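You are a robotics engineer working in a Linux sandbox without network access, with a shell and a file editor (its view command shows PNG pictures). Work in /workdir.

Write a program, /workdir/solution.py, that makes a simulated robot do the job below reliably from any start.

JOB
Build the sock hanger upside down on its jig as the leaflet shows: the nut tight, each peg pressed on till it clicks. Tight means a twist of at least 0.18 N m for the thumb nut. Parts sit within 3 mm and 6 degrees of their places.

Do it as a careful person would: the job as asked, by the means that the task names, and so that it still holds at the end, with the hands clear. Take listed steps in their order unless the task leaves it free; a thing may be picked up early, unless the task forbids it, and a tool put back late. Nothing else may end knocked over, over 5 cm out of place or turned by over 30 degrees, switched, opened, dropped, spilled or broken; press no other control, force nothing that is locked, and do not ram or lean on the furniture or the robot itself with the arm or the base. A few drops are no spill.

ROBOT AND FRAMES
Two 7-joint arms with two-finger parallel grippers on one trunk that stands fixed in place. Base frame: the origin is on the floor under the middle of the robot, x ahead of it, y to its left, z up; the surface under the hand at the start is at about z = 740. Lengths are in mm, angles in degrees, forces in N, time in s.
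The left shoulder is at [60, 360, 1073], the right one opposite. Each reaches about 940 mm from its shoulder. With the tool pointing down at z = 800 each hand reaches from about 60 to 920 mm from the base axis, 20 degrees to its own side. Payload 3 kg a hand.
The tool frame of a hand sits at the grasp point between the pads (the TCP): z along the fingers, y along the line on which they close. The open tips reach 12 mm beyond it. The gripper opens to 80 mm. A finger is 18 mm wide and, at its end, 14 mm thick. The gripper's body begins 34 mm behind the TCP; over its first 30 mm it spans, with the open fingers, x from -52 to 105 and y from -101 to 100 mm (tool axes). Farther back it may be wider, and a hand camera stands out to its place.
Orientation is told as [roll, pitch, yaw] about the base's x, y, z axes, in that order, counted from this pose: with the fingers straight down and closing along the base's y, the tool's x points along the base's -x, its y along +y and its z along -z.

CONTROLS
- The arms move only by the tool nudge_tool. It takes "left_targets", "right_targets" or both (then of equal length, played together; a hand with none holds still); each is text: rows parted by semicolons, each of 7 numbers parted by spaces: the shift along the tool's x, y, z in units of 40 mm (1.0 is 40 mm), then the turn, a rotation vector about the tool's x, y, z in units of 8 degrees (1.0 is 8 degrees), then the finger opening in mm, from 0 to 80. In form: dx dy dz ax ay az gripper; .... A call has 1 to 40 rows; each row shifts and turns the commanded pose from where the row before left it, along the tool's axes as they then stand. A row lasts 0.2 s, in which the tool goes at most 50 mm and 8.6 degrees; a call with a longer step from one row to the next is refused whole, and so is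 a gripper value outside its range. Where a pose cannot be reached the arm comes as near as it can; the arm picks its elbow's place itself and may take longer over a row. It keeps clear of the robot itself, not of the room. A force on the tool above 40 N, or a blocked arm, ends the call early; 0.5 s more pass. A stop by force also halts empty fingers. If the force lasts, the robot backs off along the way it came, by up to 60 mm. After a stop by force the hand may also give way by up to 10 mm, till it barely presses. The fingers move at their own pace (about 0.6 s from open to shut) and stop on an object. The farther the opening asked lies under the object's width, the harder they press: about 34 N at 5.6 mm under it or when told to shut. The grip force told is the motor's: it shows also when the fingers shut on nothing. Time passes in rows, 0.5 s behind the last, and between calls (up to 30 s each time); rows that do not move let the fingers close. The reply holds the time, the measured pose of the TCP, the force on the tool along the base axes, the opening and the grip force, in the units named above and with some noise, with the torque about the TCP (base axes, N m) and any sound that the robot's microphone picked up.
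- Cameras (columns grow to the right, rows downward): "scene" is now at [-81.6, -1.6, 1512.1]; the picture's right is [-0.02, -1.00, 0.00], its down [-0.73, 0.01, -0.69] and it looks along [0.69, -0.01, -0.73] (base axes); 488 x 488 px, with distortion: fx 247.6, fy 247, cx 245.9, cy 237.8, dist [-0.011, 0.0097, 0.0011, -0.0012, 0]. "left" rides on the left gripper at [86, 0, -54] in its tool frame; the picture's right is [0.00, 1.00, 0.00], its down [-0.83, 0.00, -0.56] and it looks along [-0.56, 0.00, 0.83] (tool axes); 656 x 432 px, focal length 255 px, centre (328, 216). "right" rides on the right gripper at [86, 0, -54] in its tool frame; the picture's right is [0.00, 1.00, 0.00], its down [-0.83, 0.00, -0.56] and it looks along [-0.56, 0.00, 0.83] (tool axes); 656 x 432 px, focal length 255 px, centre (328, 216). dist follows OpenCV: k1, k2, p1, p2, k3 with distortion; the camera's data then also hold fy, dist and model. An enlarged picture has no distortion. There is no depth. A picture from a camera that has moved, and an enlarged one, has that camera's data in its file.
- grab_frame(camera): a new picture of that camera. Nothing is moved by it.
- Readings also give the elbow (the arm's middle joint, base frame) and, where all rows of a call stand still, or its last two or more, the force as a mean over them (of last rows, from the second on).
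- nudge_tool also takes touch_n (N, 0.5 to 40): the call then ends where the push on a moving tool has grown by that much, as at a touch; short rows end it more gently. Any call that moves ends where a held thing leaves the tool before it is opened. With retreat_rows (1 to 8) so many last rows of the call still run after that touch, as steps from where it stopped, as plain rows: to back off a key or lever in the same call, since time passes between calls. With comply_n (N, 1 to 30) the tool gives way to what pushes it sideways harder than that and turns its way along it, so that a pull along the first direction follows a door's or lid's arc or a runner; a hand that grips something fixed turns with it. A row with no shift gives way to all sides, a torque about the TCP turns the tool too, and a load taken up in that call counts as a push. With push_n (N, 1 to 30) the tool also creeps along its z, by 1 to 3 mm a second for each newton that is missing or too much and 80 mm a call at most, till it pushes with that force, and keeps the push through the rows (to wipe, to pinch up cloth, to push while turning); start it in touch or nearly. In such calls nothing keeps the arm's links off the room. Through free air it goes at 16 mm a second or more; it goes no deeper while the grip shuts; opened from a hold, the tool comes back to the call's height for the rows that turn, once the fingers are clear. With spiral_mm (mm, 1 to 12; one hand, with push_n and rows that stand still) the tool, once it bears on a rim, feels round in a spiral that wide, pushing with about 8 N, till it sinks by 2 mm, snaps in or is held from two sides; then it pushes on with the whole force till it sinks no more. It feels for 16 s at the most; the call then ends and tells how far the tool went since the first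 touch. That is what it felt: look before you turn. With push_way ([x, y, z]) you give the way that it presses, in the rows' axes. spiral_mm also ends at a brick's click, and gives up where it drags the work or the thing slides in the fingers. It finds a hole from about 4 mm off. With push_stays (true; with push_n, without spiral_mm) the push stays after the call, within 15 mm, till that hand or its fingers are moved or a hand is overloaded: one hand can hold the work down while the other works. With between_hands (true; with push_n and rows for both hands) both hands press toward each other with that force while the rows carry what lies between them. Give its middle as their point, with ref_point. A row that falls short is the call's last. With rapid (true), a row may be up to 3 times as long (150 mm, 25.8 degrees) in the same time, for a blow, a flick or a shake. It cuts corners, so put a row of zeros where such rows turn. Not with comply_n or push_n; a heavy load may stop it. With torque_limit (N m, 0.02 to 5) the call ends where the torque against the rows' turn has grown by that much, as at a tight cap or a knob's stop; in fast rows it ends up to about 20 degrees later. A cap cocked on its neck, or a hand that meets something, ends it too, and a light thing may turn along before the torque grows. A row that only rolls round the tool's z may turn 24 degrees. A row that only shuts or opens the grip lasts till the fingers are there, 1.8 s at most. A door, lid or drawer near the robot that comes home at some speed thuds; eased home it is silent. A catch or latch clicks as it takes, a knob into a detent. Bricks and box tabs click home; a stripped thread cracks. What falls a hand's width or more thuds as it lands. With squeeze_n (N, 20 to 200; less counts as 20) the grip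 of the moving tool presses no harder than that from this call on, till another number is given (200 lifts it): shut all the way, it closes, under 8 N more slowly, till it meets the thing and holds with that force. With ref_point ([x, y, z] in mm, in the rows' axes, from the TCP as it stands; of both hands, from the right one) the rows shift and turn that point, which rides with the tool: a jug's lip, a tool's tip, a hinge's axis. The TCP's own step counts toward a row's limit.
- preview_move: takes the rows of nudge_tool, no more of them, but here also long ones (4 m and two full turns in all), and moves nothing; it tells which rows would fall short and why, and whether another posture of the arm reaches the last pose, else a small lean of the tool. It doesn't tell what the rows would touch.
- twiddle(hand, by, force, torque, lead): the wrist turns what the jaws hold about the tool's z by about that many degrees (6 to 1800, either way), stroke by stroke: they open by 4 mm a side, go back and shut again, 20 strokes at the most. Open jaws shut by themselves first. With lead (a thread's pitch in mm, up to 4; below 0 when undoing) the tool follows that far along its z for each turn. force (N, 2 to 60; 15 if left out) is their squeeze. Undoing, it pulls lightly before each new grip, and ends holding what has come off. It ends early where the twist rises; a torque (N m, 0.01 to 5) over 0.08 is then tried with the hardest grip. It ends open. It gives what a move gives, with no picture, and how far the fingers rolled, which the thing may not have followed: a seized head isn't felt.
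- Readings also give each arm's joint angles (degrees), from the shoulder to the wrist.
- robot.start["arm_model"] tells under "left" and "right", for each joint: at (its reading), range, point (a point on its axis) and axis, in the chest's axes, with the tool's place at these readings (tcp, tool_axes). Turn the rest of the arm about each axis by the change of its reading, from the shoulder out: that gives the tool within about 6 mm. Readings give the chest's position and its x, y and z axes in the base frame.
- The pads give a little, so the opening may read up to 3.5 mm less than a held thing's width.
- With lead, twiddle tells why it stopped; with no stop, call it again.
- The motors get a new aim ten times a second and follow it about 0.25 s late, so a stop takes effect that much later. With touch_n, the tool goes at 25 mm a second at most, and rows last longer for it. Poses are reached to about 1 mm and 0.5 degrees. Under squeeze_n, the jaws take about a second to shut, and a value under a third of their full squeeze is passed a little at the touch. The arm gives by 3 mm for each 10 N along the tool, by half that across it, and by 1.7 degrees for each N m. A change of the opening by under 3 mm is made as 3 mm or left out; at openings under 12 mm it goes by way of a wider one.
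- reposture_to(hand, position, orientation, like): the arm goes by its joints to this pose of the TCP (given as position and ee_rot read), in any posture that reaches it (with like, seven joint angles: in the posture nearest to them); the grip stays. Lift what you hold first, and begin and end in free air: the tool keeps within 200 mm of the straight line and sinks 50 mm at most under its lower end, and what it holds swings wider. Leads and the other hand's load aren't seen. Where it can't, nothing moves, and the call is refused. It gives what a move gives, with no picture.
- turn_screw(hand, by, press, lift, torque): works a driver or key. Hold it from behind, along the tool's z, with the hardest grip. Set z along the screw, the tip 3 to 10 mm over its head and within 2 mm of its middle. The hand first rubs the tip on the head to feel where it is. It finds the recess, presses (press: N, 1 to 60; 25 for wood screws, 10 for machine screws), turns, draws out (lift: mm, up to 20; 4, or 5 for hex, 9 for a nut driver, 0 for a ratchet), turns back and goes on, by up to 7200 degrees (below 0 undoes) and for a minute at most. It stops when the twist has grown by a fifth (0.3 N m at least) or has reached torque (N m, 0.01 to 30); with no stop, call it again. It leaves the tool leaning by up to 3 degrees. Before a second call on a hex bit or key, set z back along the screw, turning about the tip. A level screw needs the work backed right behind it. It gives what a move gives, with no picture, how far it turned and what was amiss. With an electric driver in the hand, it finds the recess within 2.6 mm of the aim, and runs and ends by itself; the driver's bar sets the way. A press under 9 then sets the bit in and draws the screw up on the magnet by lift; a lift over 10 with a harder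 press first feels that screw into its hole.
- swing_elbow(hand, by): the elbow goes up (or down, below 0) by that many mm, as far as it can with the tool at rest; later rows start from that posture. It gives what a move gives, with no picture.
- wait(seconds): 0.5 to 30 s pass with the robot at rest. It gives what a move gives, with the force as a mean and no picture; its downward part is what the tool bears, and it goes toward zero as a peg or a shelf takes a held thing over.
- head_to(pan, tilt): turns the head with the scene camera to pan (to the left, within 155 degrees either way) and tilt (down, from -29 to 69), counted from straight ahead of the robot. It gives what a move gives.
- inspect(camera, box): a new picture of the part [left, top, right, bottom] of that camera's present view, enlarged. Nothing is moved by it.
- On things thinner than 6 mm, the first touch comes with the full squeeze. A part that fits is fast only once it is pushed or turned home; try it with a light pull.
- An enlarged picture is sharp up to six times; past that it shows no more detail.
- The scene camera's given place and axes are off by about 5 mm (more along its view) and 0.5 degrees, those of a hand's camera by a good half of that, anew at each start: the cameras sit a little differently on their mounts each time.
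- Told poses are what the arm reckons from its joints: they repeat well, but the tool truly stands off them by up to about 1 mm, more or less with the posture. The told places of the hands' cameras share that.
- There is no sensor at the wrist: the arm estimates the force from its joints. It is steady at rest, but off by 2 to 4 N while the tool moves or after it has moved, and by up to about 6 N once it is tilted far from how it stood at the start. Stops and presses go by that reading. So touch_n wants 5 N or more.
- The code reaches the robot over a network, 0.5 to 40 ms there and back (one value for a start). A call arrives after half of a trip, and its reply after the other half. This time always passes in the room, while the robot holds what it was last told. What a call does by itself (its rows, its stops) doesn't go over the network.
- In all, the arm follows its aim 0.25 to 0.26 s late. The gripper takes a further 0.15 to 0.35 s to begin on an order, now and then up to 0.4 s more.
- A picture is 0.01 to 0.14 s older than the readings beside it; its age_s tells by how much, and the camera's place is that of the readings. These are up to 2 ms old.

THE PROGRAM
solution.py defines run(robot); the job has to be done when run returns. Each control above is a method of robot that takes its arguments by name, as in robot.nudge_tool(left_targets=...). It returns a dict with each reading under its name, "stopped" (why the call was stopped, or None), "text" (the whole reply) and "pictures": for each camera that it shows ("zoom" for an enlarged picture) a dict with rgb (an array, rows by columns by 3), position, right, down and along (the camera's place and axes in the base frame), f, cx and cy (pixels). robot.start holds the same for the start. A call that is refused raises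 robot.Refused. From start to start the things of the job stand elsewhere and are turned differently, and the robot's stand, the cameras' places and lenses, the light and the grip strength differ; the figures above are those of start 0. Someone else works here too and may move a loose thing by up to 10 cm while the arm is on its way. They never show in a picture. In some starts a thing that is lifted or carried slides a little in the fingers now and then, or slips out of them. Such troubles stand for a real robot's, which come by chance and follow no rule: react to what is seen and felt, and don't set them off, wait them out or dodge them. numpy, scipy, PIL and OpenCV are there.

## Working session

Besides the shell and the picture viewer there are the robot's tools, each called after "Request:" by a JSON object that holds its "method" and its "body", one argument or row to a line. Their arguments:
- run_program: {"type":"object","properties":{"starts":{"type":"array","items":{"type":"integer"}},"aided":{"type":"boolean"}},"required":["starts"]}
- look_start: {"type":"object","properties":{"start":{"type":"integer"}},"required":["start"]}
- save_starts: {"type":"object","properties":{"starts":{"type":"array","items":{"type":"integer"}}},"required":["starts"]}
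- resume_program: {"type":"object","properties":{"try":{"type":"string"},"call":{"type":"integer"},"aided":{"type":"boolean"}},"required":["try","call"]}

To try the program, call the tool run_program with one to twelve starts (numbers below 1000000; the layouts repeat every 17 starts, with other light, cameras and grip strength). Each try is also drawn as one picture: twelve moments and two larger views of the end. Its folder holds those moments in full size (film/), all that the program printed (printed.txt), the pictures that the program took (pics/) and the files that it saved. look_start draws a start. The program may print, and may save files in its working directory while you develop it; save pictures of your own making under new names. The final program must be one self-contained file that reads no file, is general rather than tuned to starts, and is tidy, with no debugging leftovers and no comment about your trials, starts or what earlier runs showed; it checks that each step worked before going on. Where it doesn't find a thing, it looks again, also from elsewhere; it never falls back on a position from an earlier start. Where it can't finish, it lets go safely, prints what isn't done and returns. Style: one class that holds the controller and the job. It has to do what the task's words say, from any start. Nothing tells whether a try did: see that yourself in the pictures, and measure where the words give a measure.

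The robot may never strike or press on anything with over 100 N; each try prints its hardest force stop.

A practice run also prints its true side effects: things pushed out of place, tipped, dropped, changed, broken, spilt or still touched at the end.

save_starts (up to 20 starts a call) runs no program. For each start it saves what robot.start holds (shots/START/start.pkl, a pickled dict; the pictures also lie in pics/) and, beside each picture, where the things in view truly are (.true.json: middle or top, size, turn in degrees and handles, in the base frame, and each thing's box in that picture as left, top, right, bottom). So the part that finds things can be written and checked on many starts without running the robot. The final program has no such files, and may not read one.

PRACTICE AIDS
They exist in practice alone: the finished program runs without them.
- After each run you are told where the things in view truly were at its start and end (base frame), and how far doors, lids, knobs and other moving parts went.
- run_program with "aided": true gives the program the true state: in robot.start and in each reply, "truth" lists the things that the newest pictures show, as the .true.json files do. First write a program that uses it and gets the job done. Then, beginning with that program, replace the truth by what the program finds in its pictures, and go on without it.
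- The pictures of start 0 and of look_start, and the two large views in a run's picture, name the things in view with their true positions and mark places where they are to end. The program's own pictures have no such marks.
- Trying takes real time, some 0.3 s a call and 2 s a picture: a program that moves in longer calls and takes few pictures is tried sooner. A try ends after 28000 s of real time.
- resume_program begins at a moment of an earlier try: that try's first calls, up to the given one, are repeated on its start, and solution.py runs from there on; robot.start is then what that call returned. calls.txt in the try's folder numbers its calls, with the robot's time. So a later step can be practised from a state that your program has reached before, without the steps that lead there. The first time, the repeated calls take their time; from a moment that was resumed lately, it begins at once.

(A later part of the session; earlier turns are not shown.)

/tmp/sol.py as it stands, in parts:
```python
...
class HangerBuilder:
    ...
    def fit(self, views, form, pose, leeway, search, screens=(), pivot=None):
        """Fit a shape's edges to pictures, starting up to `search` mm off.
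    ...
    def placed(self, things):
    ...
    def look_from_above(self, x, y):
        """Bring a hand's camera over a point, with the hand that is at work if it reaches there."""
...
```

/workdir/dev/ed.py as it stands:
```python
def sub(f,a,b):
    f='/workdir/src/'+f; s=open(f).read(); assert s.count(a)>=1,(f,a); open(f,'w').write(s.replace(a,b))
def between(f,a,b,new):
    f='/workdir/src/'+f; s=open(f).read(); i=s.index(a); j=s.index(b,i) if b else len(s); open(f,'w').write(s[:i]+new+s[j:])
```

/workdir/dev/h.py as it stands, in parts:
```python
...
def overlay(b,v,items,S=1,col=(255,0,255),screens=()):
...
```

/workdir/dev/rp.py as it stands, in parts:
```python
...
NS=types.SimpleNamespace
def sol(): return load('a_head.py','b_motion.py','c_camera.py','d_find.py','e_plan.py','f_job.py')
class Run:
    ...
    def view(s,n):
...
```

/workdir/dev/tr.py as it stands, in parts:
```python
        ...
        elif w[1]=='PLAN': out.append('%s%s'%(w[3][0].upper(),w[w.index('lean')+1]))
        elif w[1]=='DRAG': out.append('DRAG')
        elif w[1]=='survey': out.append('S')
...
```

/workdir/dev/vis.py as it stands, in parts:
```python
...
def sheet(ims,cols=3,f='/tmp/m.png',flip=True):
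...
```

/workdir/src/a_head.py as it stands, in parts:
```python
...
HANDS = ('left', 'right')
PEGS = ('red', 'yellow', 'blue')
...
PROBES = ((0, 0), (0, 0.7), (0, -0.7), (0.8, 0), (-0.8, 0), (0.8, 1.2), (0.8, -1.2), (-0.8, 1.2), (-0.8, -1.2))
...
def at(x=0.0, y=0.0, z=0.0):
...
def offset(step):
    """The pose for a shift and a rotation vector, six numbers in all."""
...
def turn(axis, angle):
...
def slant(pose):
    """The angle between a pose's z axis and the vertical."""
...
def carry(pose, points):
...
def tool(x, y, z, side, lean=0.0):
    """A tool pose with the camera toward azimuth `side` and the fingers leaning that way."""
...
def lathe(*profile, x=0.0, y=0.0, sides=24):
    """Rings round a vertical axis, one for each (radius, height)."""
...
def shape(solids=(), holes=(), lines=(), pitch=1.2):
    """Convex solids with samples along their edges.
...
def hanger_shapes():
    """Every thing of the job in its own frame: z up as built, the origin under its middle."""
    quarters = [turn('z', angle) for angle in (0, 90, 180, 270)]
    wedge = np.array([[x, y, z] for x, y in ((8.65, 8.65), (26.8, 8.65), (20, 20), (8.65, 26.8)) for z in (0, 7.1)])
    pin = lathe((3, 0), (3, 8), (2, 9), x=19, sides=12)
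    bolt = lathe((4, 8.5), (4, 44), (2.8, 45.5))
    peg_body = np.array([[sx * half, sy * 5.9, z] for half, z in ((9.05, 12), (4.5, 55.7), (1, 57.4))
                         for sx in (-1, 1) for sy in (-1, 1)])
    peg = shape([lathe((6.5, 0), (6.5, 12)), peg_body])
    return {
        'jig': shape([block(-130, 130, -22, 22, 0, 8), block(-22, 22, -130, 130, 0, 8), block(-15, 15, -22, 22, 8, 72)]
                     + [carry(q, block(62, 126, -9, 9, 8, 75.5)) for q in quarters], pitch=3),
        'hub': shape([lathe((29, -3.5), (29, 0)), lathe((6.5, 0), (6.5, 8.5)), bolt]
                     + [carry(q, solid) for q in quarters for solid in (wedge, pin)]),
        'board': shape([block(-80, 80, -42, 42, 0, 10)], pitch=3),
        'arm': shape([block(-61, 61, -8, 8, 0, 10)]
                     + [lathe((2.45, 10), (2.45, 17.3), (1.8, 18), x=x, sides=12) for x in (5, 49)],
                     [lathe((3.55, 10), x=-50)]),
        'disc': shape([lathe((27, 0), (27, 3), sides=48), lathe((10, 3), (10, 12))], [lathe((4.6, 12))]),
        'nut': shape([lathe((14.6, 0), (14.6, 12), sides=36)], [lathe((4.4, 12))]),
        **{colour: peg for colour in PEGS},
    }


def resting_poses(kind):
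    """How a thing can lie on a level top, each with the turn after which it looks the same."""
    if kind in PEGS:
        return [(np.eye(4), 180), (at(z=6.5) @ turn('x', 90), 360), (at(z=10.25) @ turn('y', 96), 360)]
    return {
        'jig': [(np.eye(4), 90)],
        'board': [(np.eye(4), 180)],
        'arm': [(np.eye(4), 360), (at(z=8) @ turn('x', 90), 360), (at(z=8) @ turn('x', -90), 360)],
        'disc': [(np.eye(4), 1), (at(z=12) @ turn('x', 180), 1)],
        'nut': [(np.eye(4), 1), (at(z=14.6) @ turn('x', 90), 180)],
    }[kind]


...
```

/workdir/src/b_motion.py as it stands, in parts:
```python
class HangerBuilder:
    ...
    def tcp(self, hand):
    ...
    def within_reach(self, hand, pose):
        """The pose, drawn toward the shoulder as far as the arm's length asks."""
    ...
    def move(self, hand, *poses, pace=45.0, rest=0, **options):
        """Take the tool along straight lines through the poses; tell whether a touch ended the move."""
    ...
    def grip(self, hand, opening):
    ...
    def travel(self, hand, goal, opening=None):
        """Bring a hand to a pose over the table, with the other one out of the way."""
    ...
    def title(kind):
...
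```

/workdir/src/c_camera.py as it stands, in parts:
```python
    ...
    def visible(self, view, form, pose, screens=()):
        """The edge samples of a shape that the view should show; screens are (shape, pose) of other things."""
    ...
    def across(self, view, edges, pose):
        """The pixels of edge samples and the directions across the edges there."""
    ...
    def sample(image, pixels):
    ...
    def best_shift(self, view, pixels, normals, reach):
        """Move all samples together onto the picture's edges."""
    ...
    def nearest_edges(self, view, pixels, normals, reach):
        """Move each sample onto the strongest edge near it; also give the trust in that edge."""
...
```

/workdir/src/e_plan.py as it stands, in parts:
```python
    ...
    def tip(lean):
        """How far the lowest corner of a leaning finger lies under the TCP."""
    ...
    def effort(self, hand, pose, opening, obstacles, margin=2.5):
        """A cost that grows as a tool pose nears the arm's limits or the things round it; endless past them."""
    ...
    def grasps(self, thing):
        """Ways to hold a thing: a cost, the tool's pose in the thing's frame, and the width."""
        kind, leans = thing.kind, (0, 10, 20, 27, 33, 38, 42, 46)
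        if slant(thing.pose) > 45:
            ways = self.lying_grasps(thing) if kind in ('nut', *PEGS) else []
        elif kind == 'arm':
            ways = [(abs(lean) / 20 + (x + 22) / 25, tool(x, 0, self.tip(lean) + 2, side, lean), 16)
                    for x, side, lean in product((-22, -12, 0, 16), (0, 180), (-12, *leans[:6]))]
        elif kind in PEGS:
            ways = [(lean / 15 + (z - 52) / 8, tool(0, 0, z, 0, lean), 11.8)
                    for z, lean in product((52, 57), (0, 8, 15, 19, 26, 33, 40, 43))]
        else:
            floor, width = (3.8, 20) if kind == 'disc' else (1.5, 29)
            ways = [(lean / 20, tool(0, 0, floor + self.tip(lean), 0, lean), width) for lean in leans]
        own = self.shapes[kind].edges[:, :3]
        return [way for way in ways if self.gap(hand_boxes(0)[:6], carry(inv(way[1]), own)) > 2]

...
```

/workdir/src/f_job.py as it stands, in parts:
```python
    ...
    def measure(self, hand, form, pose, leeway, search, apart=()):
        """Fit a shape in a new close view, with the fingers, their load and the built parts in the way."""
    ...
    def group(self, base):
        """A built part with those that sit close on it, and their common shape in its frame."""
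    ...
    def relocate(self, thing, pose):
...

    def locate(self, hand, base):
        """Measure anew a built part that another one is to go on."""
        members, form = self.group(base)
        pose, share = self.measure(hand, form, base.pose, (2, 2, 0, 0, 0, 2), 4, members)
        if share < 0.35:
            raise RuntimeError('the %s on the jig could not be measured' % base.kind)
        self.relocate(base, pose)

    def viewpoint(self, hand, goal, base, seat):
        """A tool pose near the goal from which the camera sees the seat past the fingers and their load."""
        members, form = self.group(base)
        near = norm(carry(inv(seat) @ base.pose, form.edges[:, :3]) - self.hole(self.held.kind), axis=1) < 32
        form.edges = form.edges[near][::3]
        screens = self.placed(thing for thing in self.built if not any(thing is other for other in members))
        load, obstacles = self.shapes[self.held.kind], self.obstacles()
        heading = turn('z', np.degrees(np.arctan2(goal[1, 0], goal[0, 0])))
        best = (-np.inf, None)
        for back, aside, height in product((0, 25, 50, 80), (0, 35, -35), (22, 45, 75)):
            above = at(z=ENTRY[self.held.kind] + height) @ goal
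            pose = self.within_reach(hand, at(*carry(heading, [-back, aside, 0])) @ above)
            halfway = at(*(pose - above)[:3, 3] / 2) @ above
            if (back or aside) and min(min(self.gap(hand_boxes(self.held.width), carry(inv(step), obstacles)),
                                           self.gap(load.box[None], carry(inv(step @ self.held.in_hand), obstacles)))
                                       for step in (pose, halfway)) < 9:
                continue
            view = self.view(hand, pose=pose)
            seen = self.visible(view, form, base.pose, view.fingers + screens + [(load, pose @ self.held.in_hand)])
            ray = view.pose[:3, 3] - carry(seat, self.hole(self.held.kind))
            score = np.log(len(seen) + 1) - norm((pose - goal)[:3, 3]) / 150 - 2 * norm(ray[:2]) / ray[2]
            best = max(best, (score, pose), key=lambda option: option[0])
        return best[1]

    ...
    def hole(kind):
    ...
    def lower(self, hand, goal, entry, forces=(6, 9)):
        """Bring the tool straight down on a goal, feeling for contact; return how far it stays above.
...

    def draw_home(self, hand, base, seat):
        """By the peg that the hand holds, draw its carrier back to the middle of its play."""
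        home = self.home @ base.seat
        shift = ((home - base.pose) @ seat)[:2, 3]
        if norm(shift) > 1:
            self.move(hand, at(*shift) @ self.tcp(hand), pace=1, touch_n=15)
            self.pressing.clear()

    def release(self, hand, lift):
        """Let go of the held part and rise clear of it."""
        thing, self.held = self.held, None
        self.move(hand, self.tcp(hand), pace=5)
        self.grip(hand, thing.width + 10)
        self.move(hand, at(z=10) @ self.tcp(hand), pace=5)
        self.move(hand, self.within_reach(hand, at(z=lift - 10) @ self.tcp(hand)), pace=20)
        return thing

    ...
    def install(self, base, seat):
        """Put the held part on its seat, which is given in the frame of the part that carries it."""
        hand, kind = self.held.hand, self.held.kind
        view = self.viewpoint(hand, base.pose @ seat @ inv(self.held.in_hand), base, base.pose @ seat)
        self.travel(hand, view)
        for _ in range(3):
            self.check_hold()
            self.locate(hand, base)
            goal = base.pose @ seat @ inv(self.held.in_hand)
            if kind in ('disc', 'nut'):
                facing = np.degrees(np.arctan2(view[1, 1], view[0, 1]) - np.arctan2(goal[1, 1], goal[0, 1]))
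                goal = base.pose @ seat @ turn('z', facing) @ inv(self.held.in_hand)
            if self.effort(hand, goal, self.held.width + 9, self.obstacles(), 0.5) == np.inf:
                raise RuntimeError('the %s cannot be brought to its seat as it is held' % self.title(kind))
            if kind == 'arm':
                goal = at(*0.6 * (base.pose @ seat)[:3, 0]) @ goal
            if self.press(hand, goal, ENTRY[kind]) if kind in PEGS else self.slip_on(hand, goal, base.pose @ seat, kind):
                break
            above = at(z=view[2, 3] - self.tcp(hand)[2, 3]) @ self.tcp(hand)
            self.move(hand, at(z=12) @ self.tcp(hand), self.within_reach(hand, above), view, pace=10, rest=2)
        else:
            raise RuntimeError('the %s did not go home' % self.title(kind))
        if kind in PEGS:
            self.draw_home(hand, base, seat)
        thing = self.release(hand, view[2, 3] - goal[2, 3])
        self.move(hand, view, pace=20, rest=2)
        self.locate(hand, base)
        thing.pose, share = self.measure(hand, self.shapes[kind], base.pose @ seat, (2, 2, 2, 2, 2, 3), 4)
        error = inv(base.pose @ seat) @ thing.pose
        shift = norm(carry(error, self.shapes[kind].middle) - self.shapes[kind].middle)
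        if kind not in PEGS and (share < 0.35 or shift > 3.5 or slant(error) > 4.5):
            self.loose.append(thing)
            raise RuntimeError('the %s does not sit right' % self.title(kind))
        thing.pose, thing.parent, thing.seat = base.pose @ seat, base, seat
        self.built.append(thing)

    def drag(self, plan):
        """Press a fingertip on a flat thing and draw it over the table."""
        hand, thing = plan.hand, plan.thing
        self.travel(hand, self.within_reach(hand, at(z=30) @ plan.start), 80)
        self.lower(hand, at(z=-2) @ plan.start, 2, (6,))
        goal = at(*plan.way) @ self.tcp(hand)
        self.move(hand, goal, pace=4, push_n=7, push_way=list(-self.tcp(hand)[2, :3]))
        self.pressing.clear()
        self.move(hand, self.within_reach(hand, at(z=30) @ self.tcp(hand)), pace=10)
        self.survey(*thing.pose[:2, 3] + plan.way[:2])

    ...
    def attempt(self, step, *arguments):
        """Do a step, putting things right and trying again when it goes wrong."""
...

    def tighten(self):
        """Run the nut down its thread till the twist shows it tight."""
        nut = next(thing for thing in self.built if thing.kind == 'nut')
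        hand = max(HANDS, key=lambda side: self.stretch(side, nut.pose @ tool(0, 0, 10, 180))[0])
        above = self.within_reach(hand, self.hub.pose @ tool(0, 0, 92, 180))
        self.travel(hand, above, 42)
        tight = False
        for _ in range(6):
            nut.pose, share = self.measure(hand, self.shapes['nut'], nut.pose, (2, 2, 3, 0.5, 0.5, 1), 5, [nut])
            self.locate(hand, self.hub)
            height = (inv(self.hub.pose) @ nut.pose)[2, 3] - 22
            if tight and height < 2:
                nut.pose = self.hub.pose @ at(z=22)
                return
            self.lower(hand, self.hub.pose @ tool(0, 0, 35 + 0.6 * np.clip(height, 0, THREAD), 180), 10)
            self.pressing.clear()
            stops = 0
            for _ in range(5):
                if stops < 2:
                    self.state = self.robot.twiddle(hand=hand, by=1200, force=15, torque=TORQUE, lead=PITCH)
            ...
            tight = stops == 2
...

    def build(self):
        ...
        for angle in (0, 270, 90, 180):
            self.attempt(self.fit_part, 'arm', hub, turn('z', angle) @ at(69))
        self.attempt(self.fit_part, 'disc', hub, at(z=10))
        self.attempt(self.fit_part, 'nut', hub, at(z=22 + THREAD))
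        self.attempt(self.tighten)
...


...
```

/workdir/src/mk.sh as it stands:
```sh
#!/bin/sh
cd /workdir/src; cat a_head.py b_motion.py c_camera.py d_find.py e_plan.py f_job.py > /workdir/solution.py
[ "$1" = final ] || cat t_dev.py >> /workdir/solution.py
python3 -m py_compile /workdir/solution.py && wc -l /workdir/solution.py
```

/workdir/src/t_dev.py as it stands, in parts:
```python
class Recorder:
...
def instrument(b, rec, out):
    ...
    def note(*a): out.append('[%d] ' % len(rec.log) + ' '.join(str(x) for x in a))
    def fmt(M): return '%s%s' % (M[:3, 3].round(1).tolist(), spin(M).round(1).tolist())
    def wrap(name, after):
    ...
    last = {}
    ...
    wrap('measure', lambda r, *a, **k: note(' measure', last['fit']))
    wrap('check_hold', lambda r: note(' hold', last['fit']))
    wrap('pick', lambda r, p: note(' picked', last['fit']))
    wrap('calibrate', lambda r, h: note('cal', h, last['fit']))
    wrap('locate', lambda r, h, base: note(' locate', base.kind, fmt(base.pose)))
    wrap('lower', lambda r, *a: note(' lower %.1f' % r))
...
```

```bash
cd /workdir/dev; grep -E "PLAN|hold|locate|measure|lower|press" ../runs/022_start13/trace.txt | awk -F'[][]' '$2>=280 && $2<=350' | cut -c1-130; cat > ov.py <<'E'
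"""ov.py RUN n...: overlays incl. groups"""
from rp import *
R=Run(sys.argv[1]); b=R.b; ims=[]
for n in map(int,sys.argv[2:]):
    v=R.view(n); items=[]
    if n in R.fits:
        kind,p0,p1,share=max(R.fits[n],key=lambda f:f[3])
        if kind=='group': kind='hub' if np.linalg.norm(p1[:2,3]-(775,-20))<25 else 'arm'
        items=[(b.shapes[kind],p1)]
    ims.append(overlay(b,v,items,screens=v.fingers))
sheet(ims,cols=2)
E
```

```text
[280]  hold [-0.2, 0.2, 0.3][0.0, 0.0, -0.0] 0.93
[281]  measure [0.3, 1.2, -0.0][0.0, 0.0, 1.6] 0.90
[281]  locate arm [843.8, -16.5, 816.0][0.0, 0.0, 2.8]
[284]  lower 6.1
[289]  press True [0.1, 0.1, 0.9]
[296]  measure [-0.3, -3.9, -0.0][0.0, 0.0, -0.4] 0.82
[296]  locate arm [843.7, -20.4, 816.0][0.0, 0.0, 2.4]
[297]  measure [-0.2, -0.0, -0.0][0.5, -0.2, -0.1] 0.94
[297] PLAN yellow right cost 7.9 [738.0, -321.0, 750.0] -> [773.0, 55.0, 826.0] grasp [0.0, 0.0, 57.0] lean 15 open 22.8
[309]  hold [-0.2, 0.3, 0.3][0.0, 0.1, -0.0] 0.94
[310]  measure [0.2, 0.4, 0.0][-0.0, -0.0, 1.2] 0.66
[310]  locate arm [772.8, 49.9, 816.0][0.0, 0.0, 92.4]
[317]  lower 8.4
[326]  press False [-1.2, -0.1, 8.3]
[328]  hold [0.1, -0.3, 0.1][-0.1, -0.1, 0.0] 0.90
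[329]  measure [-0.1, 1.2, 0.0][-0.0, -0.0, 0.8] 0.71
[329]  locate arm [771.6, 49.7, 816.0][0.0, 0.0, 93.3]
[333]  lower 8.4
[342]  press False [-0.3, 0.5, 8.5]
[344]  hold [0.3, -0.2, 0.1][-0.1, -0.3, 0.0] 0.95
[345]  measure [0.2, -0.3, 0.0][-0.0, -0.0, 0.0] 0.70
[345]  locate arm [771.8, 49.9, 816.0][0.0, 0.0, 93.3]
[348]  lower 8.6
```

```bash
cd /workdir/dev; python3 ov.py 022_start13 281 296 310 345
```

```text
(no output)
```

View /tmp/m.png

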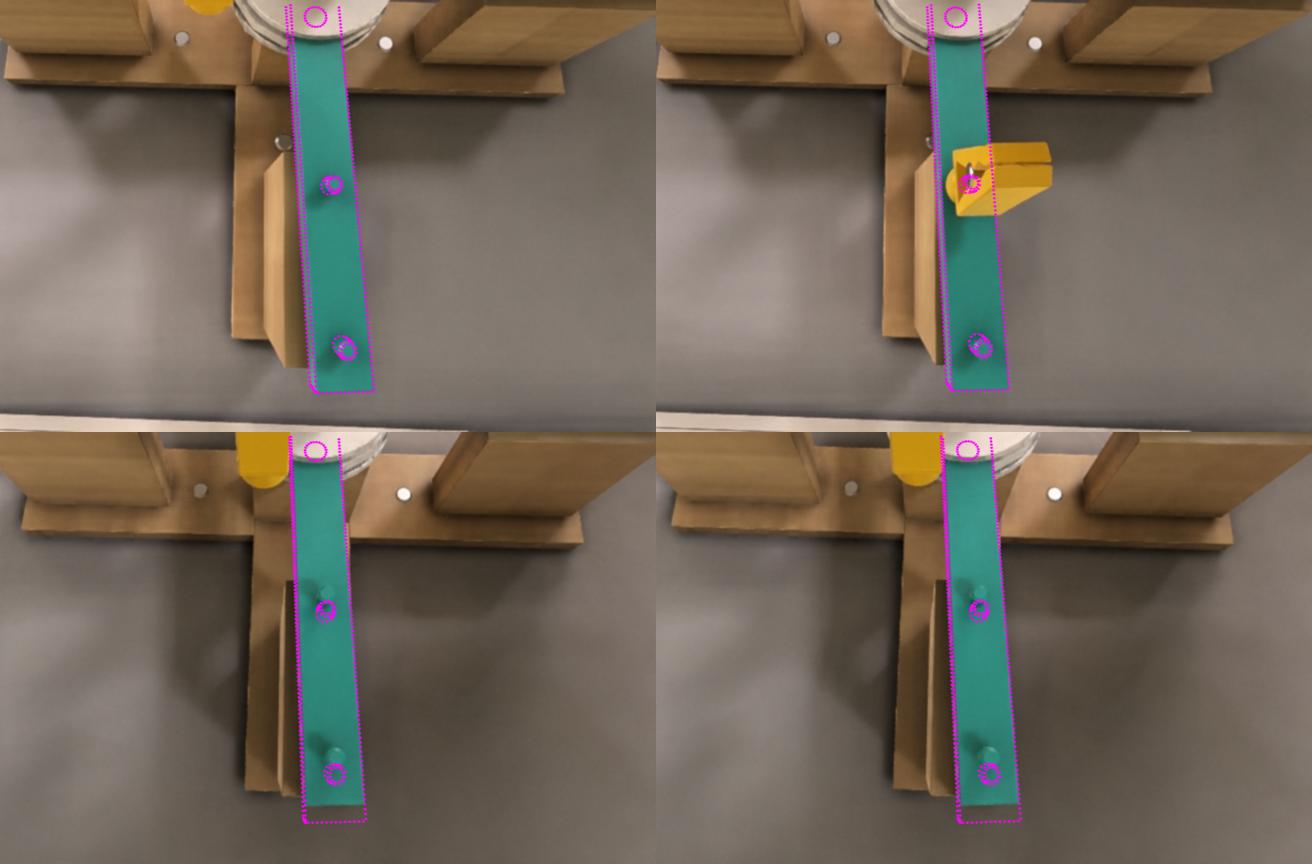

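```bash
cd /workdir/dev; for r in 022_start13 022_start0; do echo $r; grep -E "STEP|locate|measure" ../runs/$r/trace.txt | awk '/STEP/{printf "\n%s %s:", $1,$3} /locate/{printf " L%s%s%s%s", $4,$5,"y",$NF} /measure/{last=$0} ' | sed 's/,y/ y/g'; echo; done; grep -E "measure|locate" ../runs/022_start13/trace.txt | grep -A1 "locate hub" | grep measure | awk -F'[][]' '$2==47||$2==74||$2==101||$2==125'; python3 - <<'E'
from rp import *
R=Run('022_start13')
for n,l in enumerate(R.log,1):
    if l[0]=='twiddle': r=l[2]; h=l[1]['hand']; print(n,r[h+'_position'],r['stopped'][:70] if r['stopped'] else None,[(k,v) for k,v in r.items() if 'roll' in k or 'turn' in k])
E
python3 ov.py 022_start13 188 201
```

```text
022_start13

[12] arm: L[774.2,-20.8 y-0.1] L[774.7,-20.6 y-0.1]
[47] arm: L[775.5,-20.0 y-0.2] L[775.1,-21.8 y0.7]
[74] arm: L[774.9,-22.4 y0.8] L[774.7,-22.1 y0.7]
[101] arm: L[774.7,-22.4 y0.6] L[774.4,-22.6 y-0.3]
[125] disc: L[774.1,-22.3 y-0.4] L[774.0,-22.7 y0.3]
[148] nut: L[774.1,-22.6 y-0.4] L[774.4,-22.4 y-1.0]
[183] tighten: L[775.0,-21.4 y-0.9] L[775.2,-20.8 y-0.3] L[775.2,-20.5 y0.4] L[775.1,-20.1 y1.2] L[775.1,-19.8 y1.2]
[236] red: L[775.0,-19.5 y1.1] L[774.6,-19.2 y1.2]
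[268] yellow: L[843.8,-16.5 y2.8] L[843.7,-20.4 y2.4]
[297] yellow: L[772.8,49.9 y92.4] L[771.6,49.7 y93.3] L[771.8,49.9 y93.3] L[771.8,49.3 y92.9] L[771.4,48.9 y93.1] L[771.1,48.2 y93.2] L[771.6,47.7 y93.1] L[770.9,47.3 y93.4] L[771.6,47.2 y93.2] L[772.1,47.2 y92.7] L[772.8,47.0 y92.3] L[773.5,45.7 y91.7] L[773.7,45.9 y91.5] L[772.2,45.2 y92.4] L[772.9,45.0 y92.0]
022_start0

[12] arm: L[775.0,-20.0 y0.1] L[775.2,-20.0 y0.1]
[62] arm: L[775.3,-20.7 y0.0] L[775.1,-22.1 y0.3]
[107] arm: L[774.8,-22.4 y0.4] L[774.8,-21.6 y0.1]
[131] arm: L[773.9,-20.9 y0.6] L[773.9,-20.8 y0.3]
[154] disc: L[775.1,-21.4 y-0.0] L[775.1,-21.4 y-0.3]
[178] nut: L[776.0,-20.4 y-0.0] L[775.9,-20.7 y-0.6]
[202] tighten: L[776.0,-21.0 y-0.1] L[775.8,-20.7 y-0.2]
[222] red: L[775.6,-20.3 y-0.1] L[776.0,-20.5 y-0.8]
[255] yellow: L[844.6,-19.6 y2.0] L[843.7,-20.3 y1.8]
[287] yellow: L[775.3,47.6 y88.4] L[773.8,47.2 y91.1] L[774.8,48.0 y90.7]
[344] yellow: L[776.3,-89.2 y-88.6] L[775.6,-90.3 y-88.8]
[379] yellow: L[706.2,-21.6 y-179.6] L[706.5,-21.2 y-179.8]
[411] blue: L[844.0,-21.9 y0.7] L[843.9,-21.3 y1.0]
[447] blue: L[775.1,47.4 y90.2] L[774.1,48.3 y90.9]
[481] blue: L[776.7,-89.0 y-88.3] L[775.2,-89.8 y-89.1]
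[511] blue: L[706.2,-20.9 y-179.9] L[706.5,-21.6 y-179.3]
[47]  measure [0.6, -0.3, -0.3][0.3, 0.4, -0.2] 0.92
[74]  measure [1.4, -0.7, 2.8][-0.1, -0.4, -1.0] 0.71
[101]  measure [-0.5, 0.2, -1.0][-0.8, -0.1, 0.5] 0.98
[125]  measure [0.3, 0.3, 0.3][0.1, -0.3, 0.6] 0.94
193 [774.0, -21.2, 853.2] None [('fingers rolled', 980.0)]
194 [774.9, -20.4, 851.2] None [('fingers rolled', 900.0)]
195 [775.5, -21.7, 851.1] the twist at the wrist rose to the torque asked for [('fingers rolled', 293.0)]
196 [775.6, -21.7, 850.9] the twist at the wrist rose to the torque asked for [('fingers rolled', 12.0)]
206 [775.2, -20.2, 850.8] the twist at the wrist rose to the torque asked for [('fingers rolled', 29.0)]
207 [775.3, -20.5, 850.8] the twist at the wrist rose to the torque asked for [('fingers rolled', 12.0)]
218 [775.2, -20.8, 849.8] the twist at the wrist rose to the torque asked for [('fingers rolled', 32.0)]
219 [775.1, -20.4, 850.0] the twist at the wrist rose to the torque asked for [('fingers rolled', 29.0)]
229 [775.1, -19.3, 851.4] the twist at the wrist rose to the torque asked for [('fingers rolled', 32.0)]
230 [775.2, -19.0, 851.6] the twist at the wrist rose to the torque asked for [('fingers rolled', 30.0)]
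```

View /tmp/m.png

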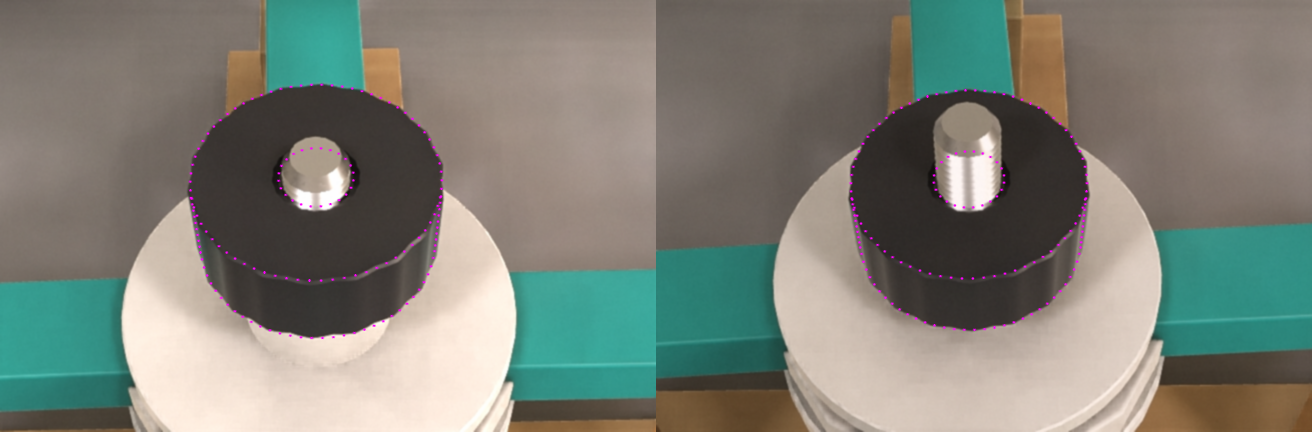

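```bash
cd /workdir/dev; python3 ov.py 022_start13 133 137 147 171
```

```text
Traceback (most recent call last):
  File "/workdir/dev/ov.py", line 5, in <module>
    v=R.view(n); items=[]
  File "/workdir/dev/rp.py", line 12, in view
    name,kw,r=s.log[n-1]; hand=kw['camera']; key='zoom' if name=='inspect' else hand
                               ~~^^^^^^^^^^
KeyError: 'camera'
```

```bash
cd /workdir/dev; sed -i 's/^    v=R.view(n); items=\[\]/    n=max(k for k in R.files if k<=n); v=R.view(n); items=[]/' ov.py; python3 ov.py 022_start13 133 137 147 171
```

```text
(no output)
```

View /tmp/m.png

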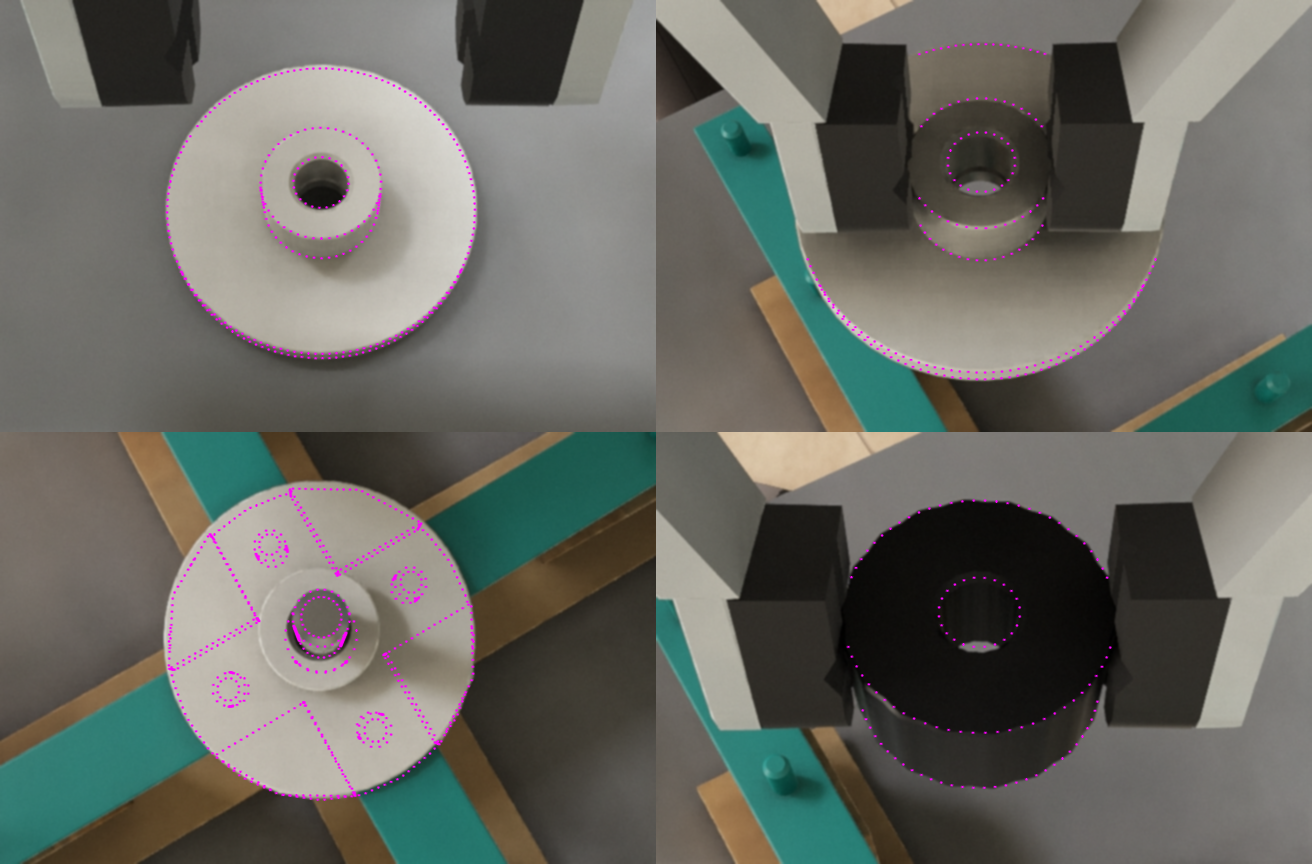

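```bash
cd /workdir/dev; cat > t_rad.py <<'E'
from rp import *
res={}
for name in ('022_start0','022_start13','018_start0','018_start9'):
    R=Run(name); b=R.b; S=R.S
    for n in sorted(R.fits):
        kind,p0,p1,share=R.fits[n][-1]
        if R.log[n-1][0]!='inspect' or len(R.fits[n])>1 or kind not in('disc','nut') or abs(p1[2,3]-740)>1: continue
        v=R.view(n); o=[]
        for r,t in ((27,3),(27.5,3),(28,3),(27.5,2.5),(27.5,4)) if kind=='disc' else ((14.6,0),(14.8,0),(15,0)):
            f=S.shape([S.lathe((r,0),(r,t),sides=48),S.lathe((10,t),(10,12))],[S.lathe((4.8,12))]) if kind=='disc' else S.shape([S.lathe((r,0),(r,12),sides=36)],[S.lathe((4.4,12))])
            p,s=b.fit([v],f,p1,(9,9,9,0,0,0),1.5,v.fingers); o.append('%.1f/%.1f: z%.1f q%.2f'%(r,t,p[2,3]-740,s))
        print(name,n,kind,' | '.join(o))
E
OMP_NUM_THREADS=1 python3 t_rad.py
```

```text
022_start0 157 disc 27.0/3.0: z-0.1 q0.82 | 27.5/3.0: z-2.6 q0.84 | 28.0/3.0: z-5.2 q0.81 | 27.5/2.5: z-2.1 q0.79 | 27.5/4.0: z-3.8 q0.88
022_start0 181 nut 14.6/0.0: z3.2 q0.82 | 14.8/0.0: z1.4 q0.84 | 15.0/0.0: z-0.4 q0.85
022_start13 129 disc 27.0/3.0: z1.5 q0.79 | 27.5/3.0: z-1.0 q0.77 | 28.0/3.0: z-3.5 q0.73 | 27.5/2.5: z-0.5 q0.73 | 27.5/4.0: z-2.1 q0.84
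022_start13 163 nut 14.6/0.0: z3.6 q0.75 | 14.8/0.0: z2.1 q0.75 | 15.0/0.0: z0.5 q0.79
018_start0 136 disc 27.0/3.0: z-0.0 q0.82 | 27.5/3.0: z-2.6 q0.83 | 28.0/3.0: z-5.2 q0.79 | 27.5/2.5: z-2.1 q0.75 | 27.5/4.0: z-3.8 q0.88
018_start0 158 nut 14.6/0.0: z3.0 q0.85 | 14.8/0.0: z1.2 q0.90 | 15.0/0.0: z-0.7 q0.89
018_start9 197 disc 27.0/3.0: z1.0 q0.91 | 27.5/3.0: z-1.8 q0.93 | 28.0/3.0: z-4.7 q0.79 | 27.5/2.5: z-1.3 q0.91 | 27.5/4.0: z-2.8 q0.93
018_start9 292 nut 14.6/0.0: z1.8 q0.79 | 14.8/0.0: z0.4 q0.79 | 15.0/0.0: z-0.9 q0.79
```

```bash
cd /workdir/src; PYTHONPATH=/workdir/dev python3 - <<'E'
from ed import *
sub('a_head.py',"lathe((27, 0), (27, 3), sides=48), lathe((10, 3), (10, 12))], [lathe((4.6, 12))])","lathe((27, 0), (27, 4), sides=48), lathe((10, 4), (10, 12))], [lathe((4.8, 12))])")
sub('a_head.py',"lathe((14.6, 0), (14.6, 12), sides=36)","lathe((14.9, 0), (14.9, 12), sides=36)")
sub('a_head.py',"at(z=14.6)","at(z=14.9)")
sub('e_plan.py',"(3.8, 20) if","(4.7, 20) if")
between('f_job.py',"    def locate(self, hand, base):","    def viewpoint(",'''    def locate(self, hand, base, sliding=True):
        """Measure a built part anew; the hub may have slid in its slot with all that is on it."""
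        members, form = self.group(base)
        pose, share = self.measure(hand, form, base.pose, (3, 3, 0, 0, 0, 2), 9, members)
        if share < 0.35:
            raise RuntimeError('the %s on the jig could not be measured' % base.kind)
        if sliding:
            self.relocate(self.hub, at(y=carry(pose - base.pose, self.hole(base.kind))[1]) @ self.hub.pose)
        self.relocate(base, pose)

''')
between('f_job.py',"    def draw_home(","    def release(",'''    def draw_home(self, hand, base, seat):
        """By the peg that the hand holds, draw the hub and the peg's carrier back to the middle of their play."""
        shift = ((self.home @ base.seat - base.pose) @ seat)[0, 3], (self.home - self.hub.pose)[1, 3]
        if norm(shift) > 1.2:
            self.move(hand, at(*shift) @ self.tcp(hand), pace=1, touch_n=15)
            self.pressing.clear()

''')
between('f_job.py',"""        self.move(hand, view, pace=20, rest=2)
        self.locate(hand, base)""","    def drag(",'''        thing.pose, thing.parent, thing.seat = base.pose @ seat, base, seat
        self.built.append(thing)
        self.move(hand, view, pace=20, rest=2)
        self.locate(hand, base)
        form = self.shapes[kind]
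        pose, share = self.measure(hand, form, thing.pose, (2, 2, 2, 2, 2, 3), 4, [thing])
        error = inv(thing.pose) @ pose
        if kind not in PEGS and (share < 0.35 or norm(carry(error, form.middle) - form.middle) > 4 or slant(error) > 4.5):
            thing.pose = pose
            self.loose.append(self.built.pop())
            raise RuntimeError('the %s does not sit right' % self.title(kind))

''')
between('f_job.py',"    def tighten(self):","        nut = next(",'''    def centre(self, thing, pose):
        """Close the jaws on the hub's bolt or on an arm, so that it shifts sideways into a pose."""
        if thing is self.hub:
            ways = [(0, tool(0, 0, 38, side), 8) for side in (0, 180)]
        else:
            ways = [(abs(lean) / 30 + (30 - x) / 15, tool(x, 0, self.tip(lean) + 2.5, side, lean), 16)
                    for x, side, lean in product((30, 16, 0), (0, 180), (0, 10, 20, 27, 33))]
        obstacles = self.obstacles(thing)
        _, hand, grasp, width = min(((cost + self.effort(hand, pose @ grasp, width + 14, obstacles), hand, grasp, width)
                                     for hand, (cost, grasp, width) in product(HANDS, ways)), key=lambda way: way[0])
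        self.travel(hand, self.within_reach(hand, at(z=45) @ pose @ grasp), width + 14)
        self.lower(hand, at(z=1.5) @ pose @ grasp, 10, (6,))
        self.pressing.clear()
        self.grip(hand, 0)
        self.grip(hand, width + 14)
        self.move(hand, self.within_reach(hand, at(z=30) @ self.tcp(hand)), pace=10)

    def true_up(self):
        """Bring the hub and the arms to the middle of their play before they are clamped."""
        for _ in range(3):
            hand, _ = self.look_from_above(*self.home[:2, 3])
            self.locate(hand, self.hub)
            if abs((self.hub.pose - self.home)[1, 3]) > 1.2:
                self.centre(self.hub, self.home)
                continue
            frame = at(*(self.hub.pose - self.home)[:3, 3]) @ self.home @ turn('z', WIND_UP)
            arms = [thing for thing in self.built if thing.kind == 'arm']
            for arm in arms:
                self.locate(hand, arm, sliding=False)
            crooked = [arm for arm in arms if abs((inv(frame @ arm.seat) @ arm.pose)[1, 3]) > 1]
            for arm in crooked:
                self.centre(arm, frame @ arm.seat)
            if not crooked:
                return

    def tighten(self):
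        """Run the nut down its thread till the twist shows it tight."""
''')
sub('a_head.py',"SPLAY =","WIND_UP = -0.7  # how far the hub turns in its slot as the nut comes tight\nSPLAY =")
sub('f_job.py',"nut.pose, (2, 2, 3, 0.5, 0.5, 1), 5, [nut])","nut.pose, (1, 1, 4, 0, 0, 0), 6, [nut])")
sub('f_job.py',"if tight and height < 2:","if tight and height < 3:")
sub('f_job.py',"""            self.attempt(self.fit_part, 'arm', hub, turn('z', angle) @ at(69))
""","""            self.attempt(self.fit_part, 'arm', hub, turn('z', angle) @ at(69))
        self.attempt(self.true_up)
""")
sub('f_job.py',"""        for _ in range(3):
            self.check_hold()
            self.locate(hand, base)
            goal = base.pose @ seat @ inv(self.held.in_hand)
""","""        for probe in PROBES[:3]:
            self.check_hold()
            self.locate(hand, base)
            goal = base.pose @ seat @ inv(self.held.in_hand)
""") if 0 else None
sub('t_dev.py',"wrap('check_hold', lambda r: note(' hold', last['fit']))","""ch = b.check_hold
    def check_hold():
        before = b.held.in_hand; n = len(rec.log) + 1; ch()
        note(' hold', fmt(inv(before) @ b.held.in_hand), '%.2f' % max(f[3] for f in rec.fits[n]))
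    b.check_hold = check_hold
    wrap('centre', lambda r, t, p: note('CENTRE', t.kind, fmt(inv(p) @ t.pose)))""")
sub('t_dev.py',"lambda r, h, base: note(' locate'","lambda r, h, base, **k: note(' locate'")
E
sed -i "s/        elif w\[1\]=='DRAG'/        elif w[1]=='CENTRE': out.append('C'+w[2]+w[4]+w[-1])\n        elif w[1]=='DRAG'/" ../dev/tr.py; ./mk.sh; cd ../dev; python3 - <<'E'
from rp import *
R=Run('022_start13'); b=R.b
for n in (310,345,606):
    v=R.view(n); k,p0,p1,sh=R.fits[n][-1]
    for s in (4,9):
        p,q=b.fit([v],b.shapes['arm'],p0,(3,3,0,0,0,2),s,v.fingers+[(b.shapes['disc'],R.S.at(775,-25,826))]); print(n,s,p[:3,3].round(1),round(q,2))
E
```

```text
1268 /workdir/solution.py
310 4 [772.8  49.9 816. ] 0.66
310 9 [772.9  45.8 816. ] 0.87
345 4 [771.8  49.9 816. ] 0.7
345 9 [772.   45.7 816. ] 0.91
606 4 [772.2  45.2 816. ] 0.74
606 9 [772.2  45.2 816. ] 0.74
```

```bash
cd /workdir/dev; python3 ov.py 022_start13 606 590
```

```text
(no output)
```

View /tmp/m.png

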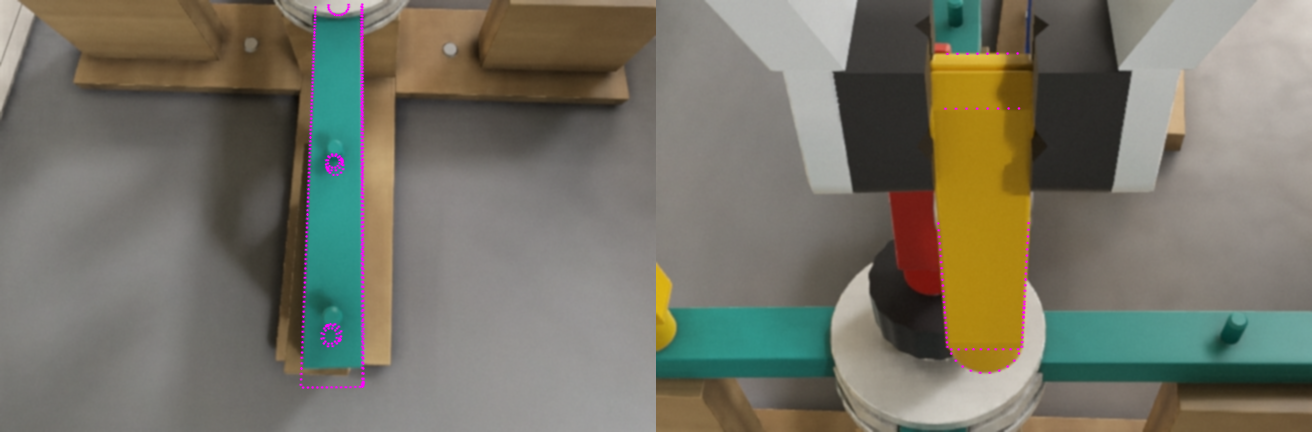

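```bash
cd /workdir/src; PYTHONPATH=/workdir/dev python3 - <<'E'
from ed import *
between('c_camera.py',"    def best_shift(","    def nearest_edges(",'''    def best_shift(self, view, pixels, normals, reach):
        """Move all samples together onto the picture's edges; rare directions count as much as common ones."""
        step = max(1.0, reach / 20)
        image = cv2.GaussianBlur(view.image, (0, 0), 0.7 * step)
        line = np.arange(-int(reach / step), int(reach / step) + 1) * step
        shifts = np.stack(np.meshgrid(line, line), -1).reshape(-1, 2)
        few = slice(None, None, max(1, len(pixels) // 300))
        slope = sum(self.sample(cv2.Sobel(image, cv2.CV_32F, 1 - axis, axis) * step / 8, pixels[few, None] + shifts)
                    * normals[few, axis, None, None] for axis in (0, 1))
        rarity = ((normals[few] @ normals[few].T) ** 8).sum(1) ** -POW
        score = rarity @ np.sqrt(norm(slope, axis=2).clip(0, 40)) * (1 - 0.15 * (shifts ** 2).sum(1) / reach ** 2)
        return pixels + shifts[score.argmax()], np.ones(len(pixels))

''')
between('c_camera.py',"        for stage, distance in enumerate(","            if not matches:",'''        for coarse, distance in STAGES:
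            now, matches = pivot @ offset(step) @ arm, []
            for view in views:
                edges = self.visible(view, form, now, screens)
                if len(edges) >= 10:
                    scale = view.f / np.median(carry(inv(view.pose) @ now, edges[:, :3])[:, 2])
                    reach = max(2.0, min(distance, search) * scale)
                    pixels, normals = self.across(view, edges, now)
                    found, trust = (self.best_shift if coarse else self.nearest_edges)(view, pixels, normals, reach)
                    tolerance = np.full(len(edges), 50.0 if coarse else max(0.6, reach / 3))
                    weight = trust * 12 / len(edges) / max(0.3, 0.15 * scale) ** 2 / (9 if coarse else 1)
                    matches.append((view, carry(arm, edges[:, :3]), found, normals, trust, tolerance, weight))
''')
E
cd ../dev; cat > t_rob.py <<'E'
from rp import *
cases=[]; S=sol()
for name in ('022_start0','022_start13'):
    R=Run(name,S); b=R.b; sn=R.d['snaps']
    for n in sorted(R.fits):
        kind,p0,p1,share=R.fits[n][-1]
        if R.log[n-1][0]!='inspect' or len(R.fits[n])>1: continue
        st=pickle.loads(sn[max(k for k in sn if k<n)]) if n>min(sn) else None
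        if st is None: continue
        b.built=st['built']; v=R.view(n); scr=v.fingers; form=b.shapes.get(kind)
        if kind=='group':
            base=min((t for t in b.built if t.kind in('hub','arm')),key=lambda t:np.linalg.norm(t.pose[:2,3]-p1[:2,3])); mem,form=b.group(base)
            scr=scr+b.placed(t for t in b.built if not any(t is m for m in mem)); kind='G'+base.kind
        cases.append((name,n,kind,b,v,form,p1,scr))
cases=cases[::2]
A=[(1,99),(0,2),(0,1.2),(0,.7),(0,.5),(0,.4)]; B=[(1,99),(0,2),(1,99),(0,2),(0,1.2),(0,.7),(0,.5),(0,.4)]
out={}
for name,n,kind,b,v,form,p1,scr in cases:
    rng=np.random.default_rng(n); starts=[p1@S.at(*rng.uniform(-5.5,5.5,2))@S.turn('z',rng.uniform(-2,2)) for _ in range(3)]; res={}
    for key,(S.POW,S.STAGES) in dict(old=(0.,A),half=(.5,A),one=(1.,A),halfB=(.5,B),oneB=(1.,B)).items():
        res[key]=[b.fit([v],form,p,(3,3,0,0,0,2),9,scr) for p in starts]
    ref=max((r for x in res.values() for r in x),key=lambda r:r[1])[0]
    for key,x in res.items(): out.setdefault(kind,{}).setdefault(key,[]).extend(np.linalg.norm((r[0]-ref)[:3,3])>0.7 for r in x)
for k,d in out.items(): print(k,len(d['old']),{a:int(sum(x)) for a,x in d.items()})
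E
time OMP_NUM_THREADS=1 python3 t_rob.py
```

```text
arm 39 {'old': 6, 'half': 6, 'one': 6, 'halfB': 2, 'oneB': 2}
Ghub 48 {'old': 0, 'half': 0, 'one': 0, 'halfB': 0, 'oneB': 0}
disc 6 {'old': 0, 'half': 0, 'one': 0, 'halfB': 0, 'oneB': 0}
nut 24 {'old': 0, 'half': 0, 'one': 0, 'halfB': 0, 'oneB': 0}
red 69 {'old': 2, 'half': 2, 'one': 3, 'halfB': 3, 'oneB': 3}
Garm 72 {'old': 25, 'half': 16, 'one': 12, 'halfB': 6, 'oneB': 2}
real	2m6.292s
user	2m5.971s
sys	0m4.783s
```

```bash
cd /workdir/src; PYTHONPATH=/workdir/dev python3 - <<'E'
from ed import *
sub('c_camera.py',"rarity = ((normals[few] @ normals[few].T) ** 8).sum(1) ** -POW","rarity = 1 / ((normals[few] @ normals[few].T) ** 8).sum(1)")
sub('c_camera.py',"""        for coarse, distance in STAGES:
            now, matches = pivot @ offset(step) @ arm, []
""","""        for stage, distance in enumerate((search, 2.0, search, 2.0, 1.2, 0.7, 0.5, 0.4)):
            now, matches, coarse = pivot @ offset(step) @ arm, [], stage in (0, 2)
""")
E
./mk.sh; grep -n "POW\|STAGES" ../solution.py; cd ../dev; OMP_NUM_THREADS=1 python3 t_hold.py 022_start13 | cut -c1-700
```

```text
1269 /workdir/solution.py
022_start13 a .0 -.1 -.2/-.0 .4 -.1 q.95 n1 | a .1 .0 .0/.0 .3 -.0 q.92 n1 | a .3 -.2 -.2/.0 .5 -.2 q.84 n1 | a .3 .2 .4/.0 -.5 .1 q.92 n1 | d .4 -.1 .4/-.0 -.3 -.0 q.84 n1 | n .2 -.1 .3/-.0 -.4 .0 q.78 n1 | r .1 .3 .1/.1 -.2 -.0 q.84 n1 | r -.2 .2 .3/.0 .0 -.0 q.93 n1 | r -.2 .3 .3/.0 .1 -.0 q.94 n1 | r -.3 .0 .6/-.0 .2 -.0 q.83 n1 | r -.2 .3 .5/.1 .0 -.0 q.79 n1 | r -.3 .4 .4/.1 .2 -.0 q.74 n1 | r -.4 -.3 .2/-.1 .2 -.0 q.83 n1
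```

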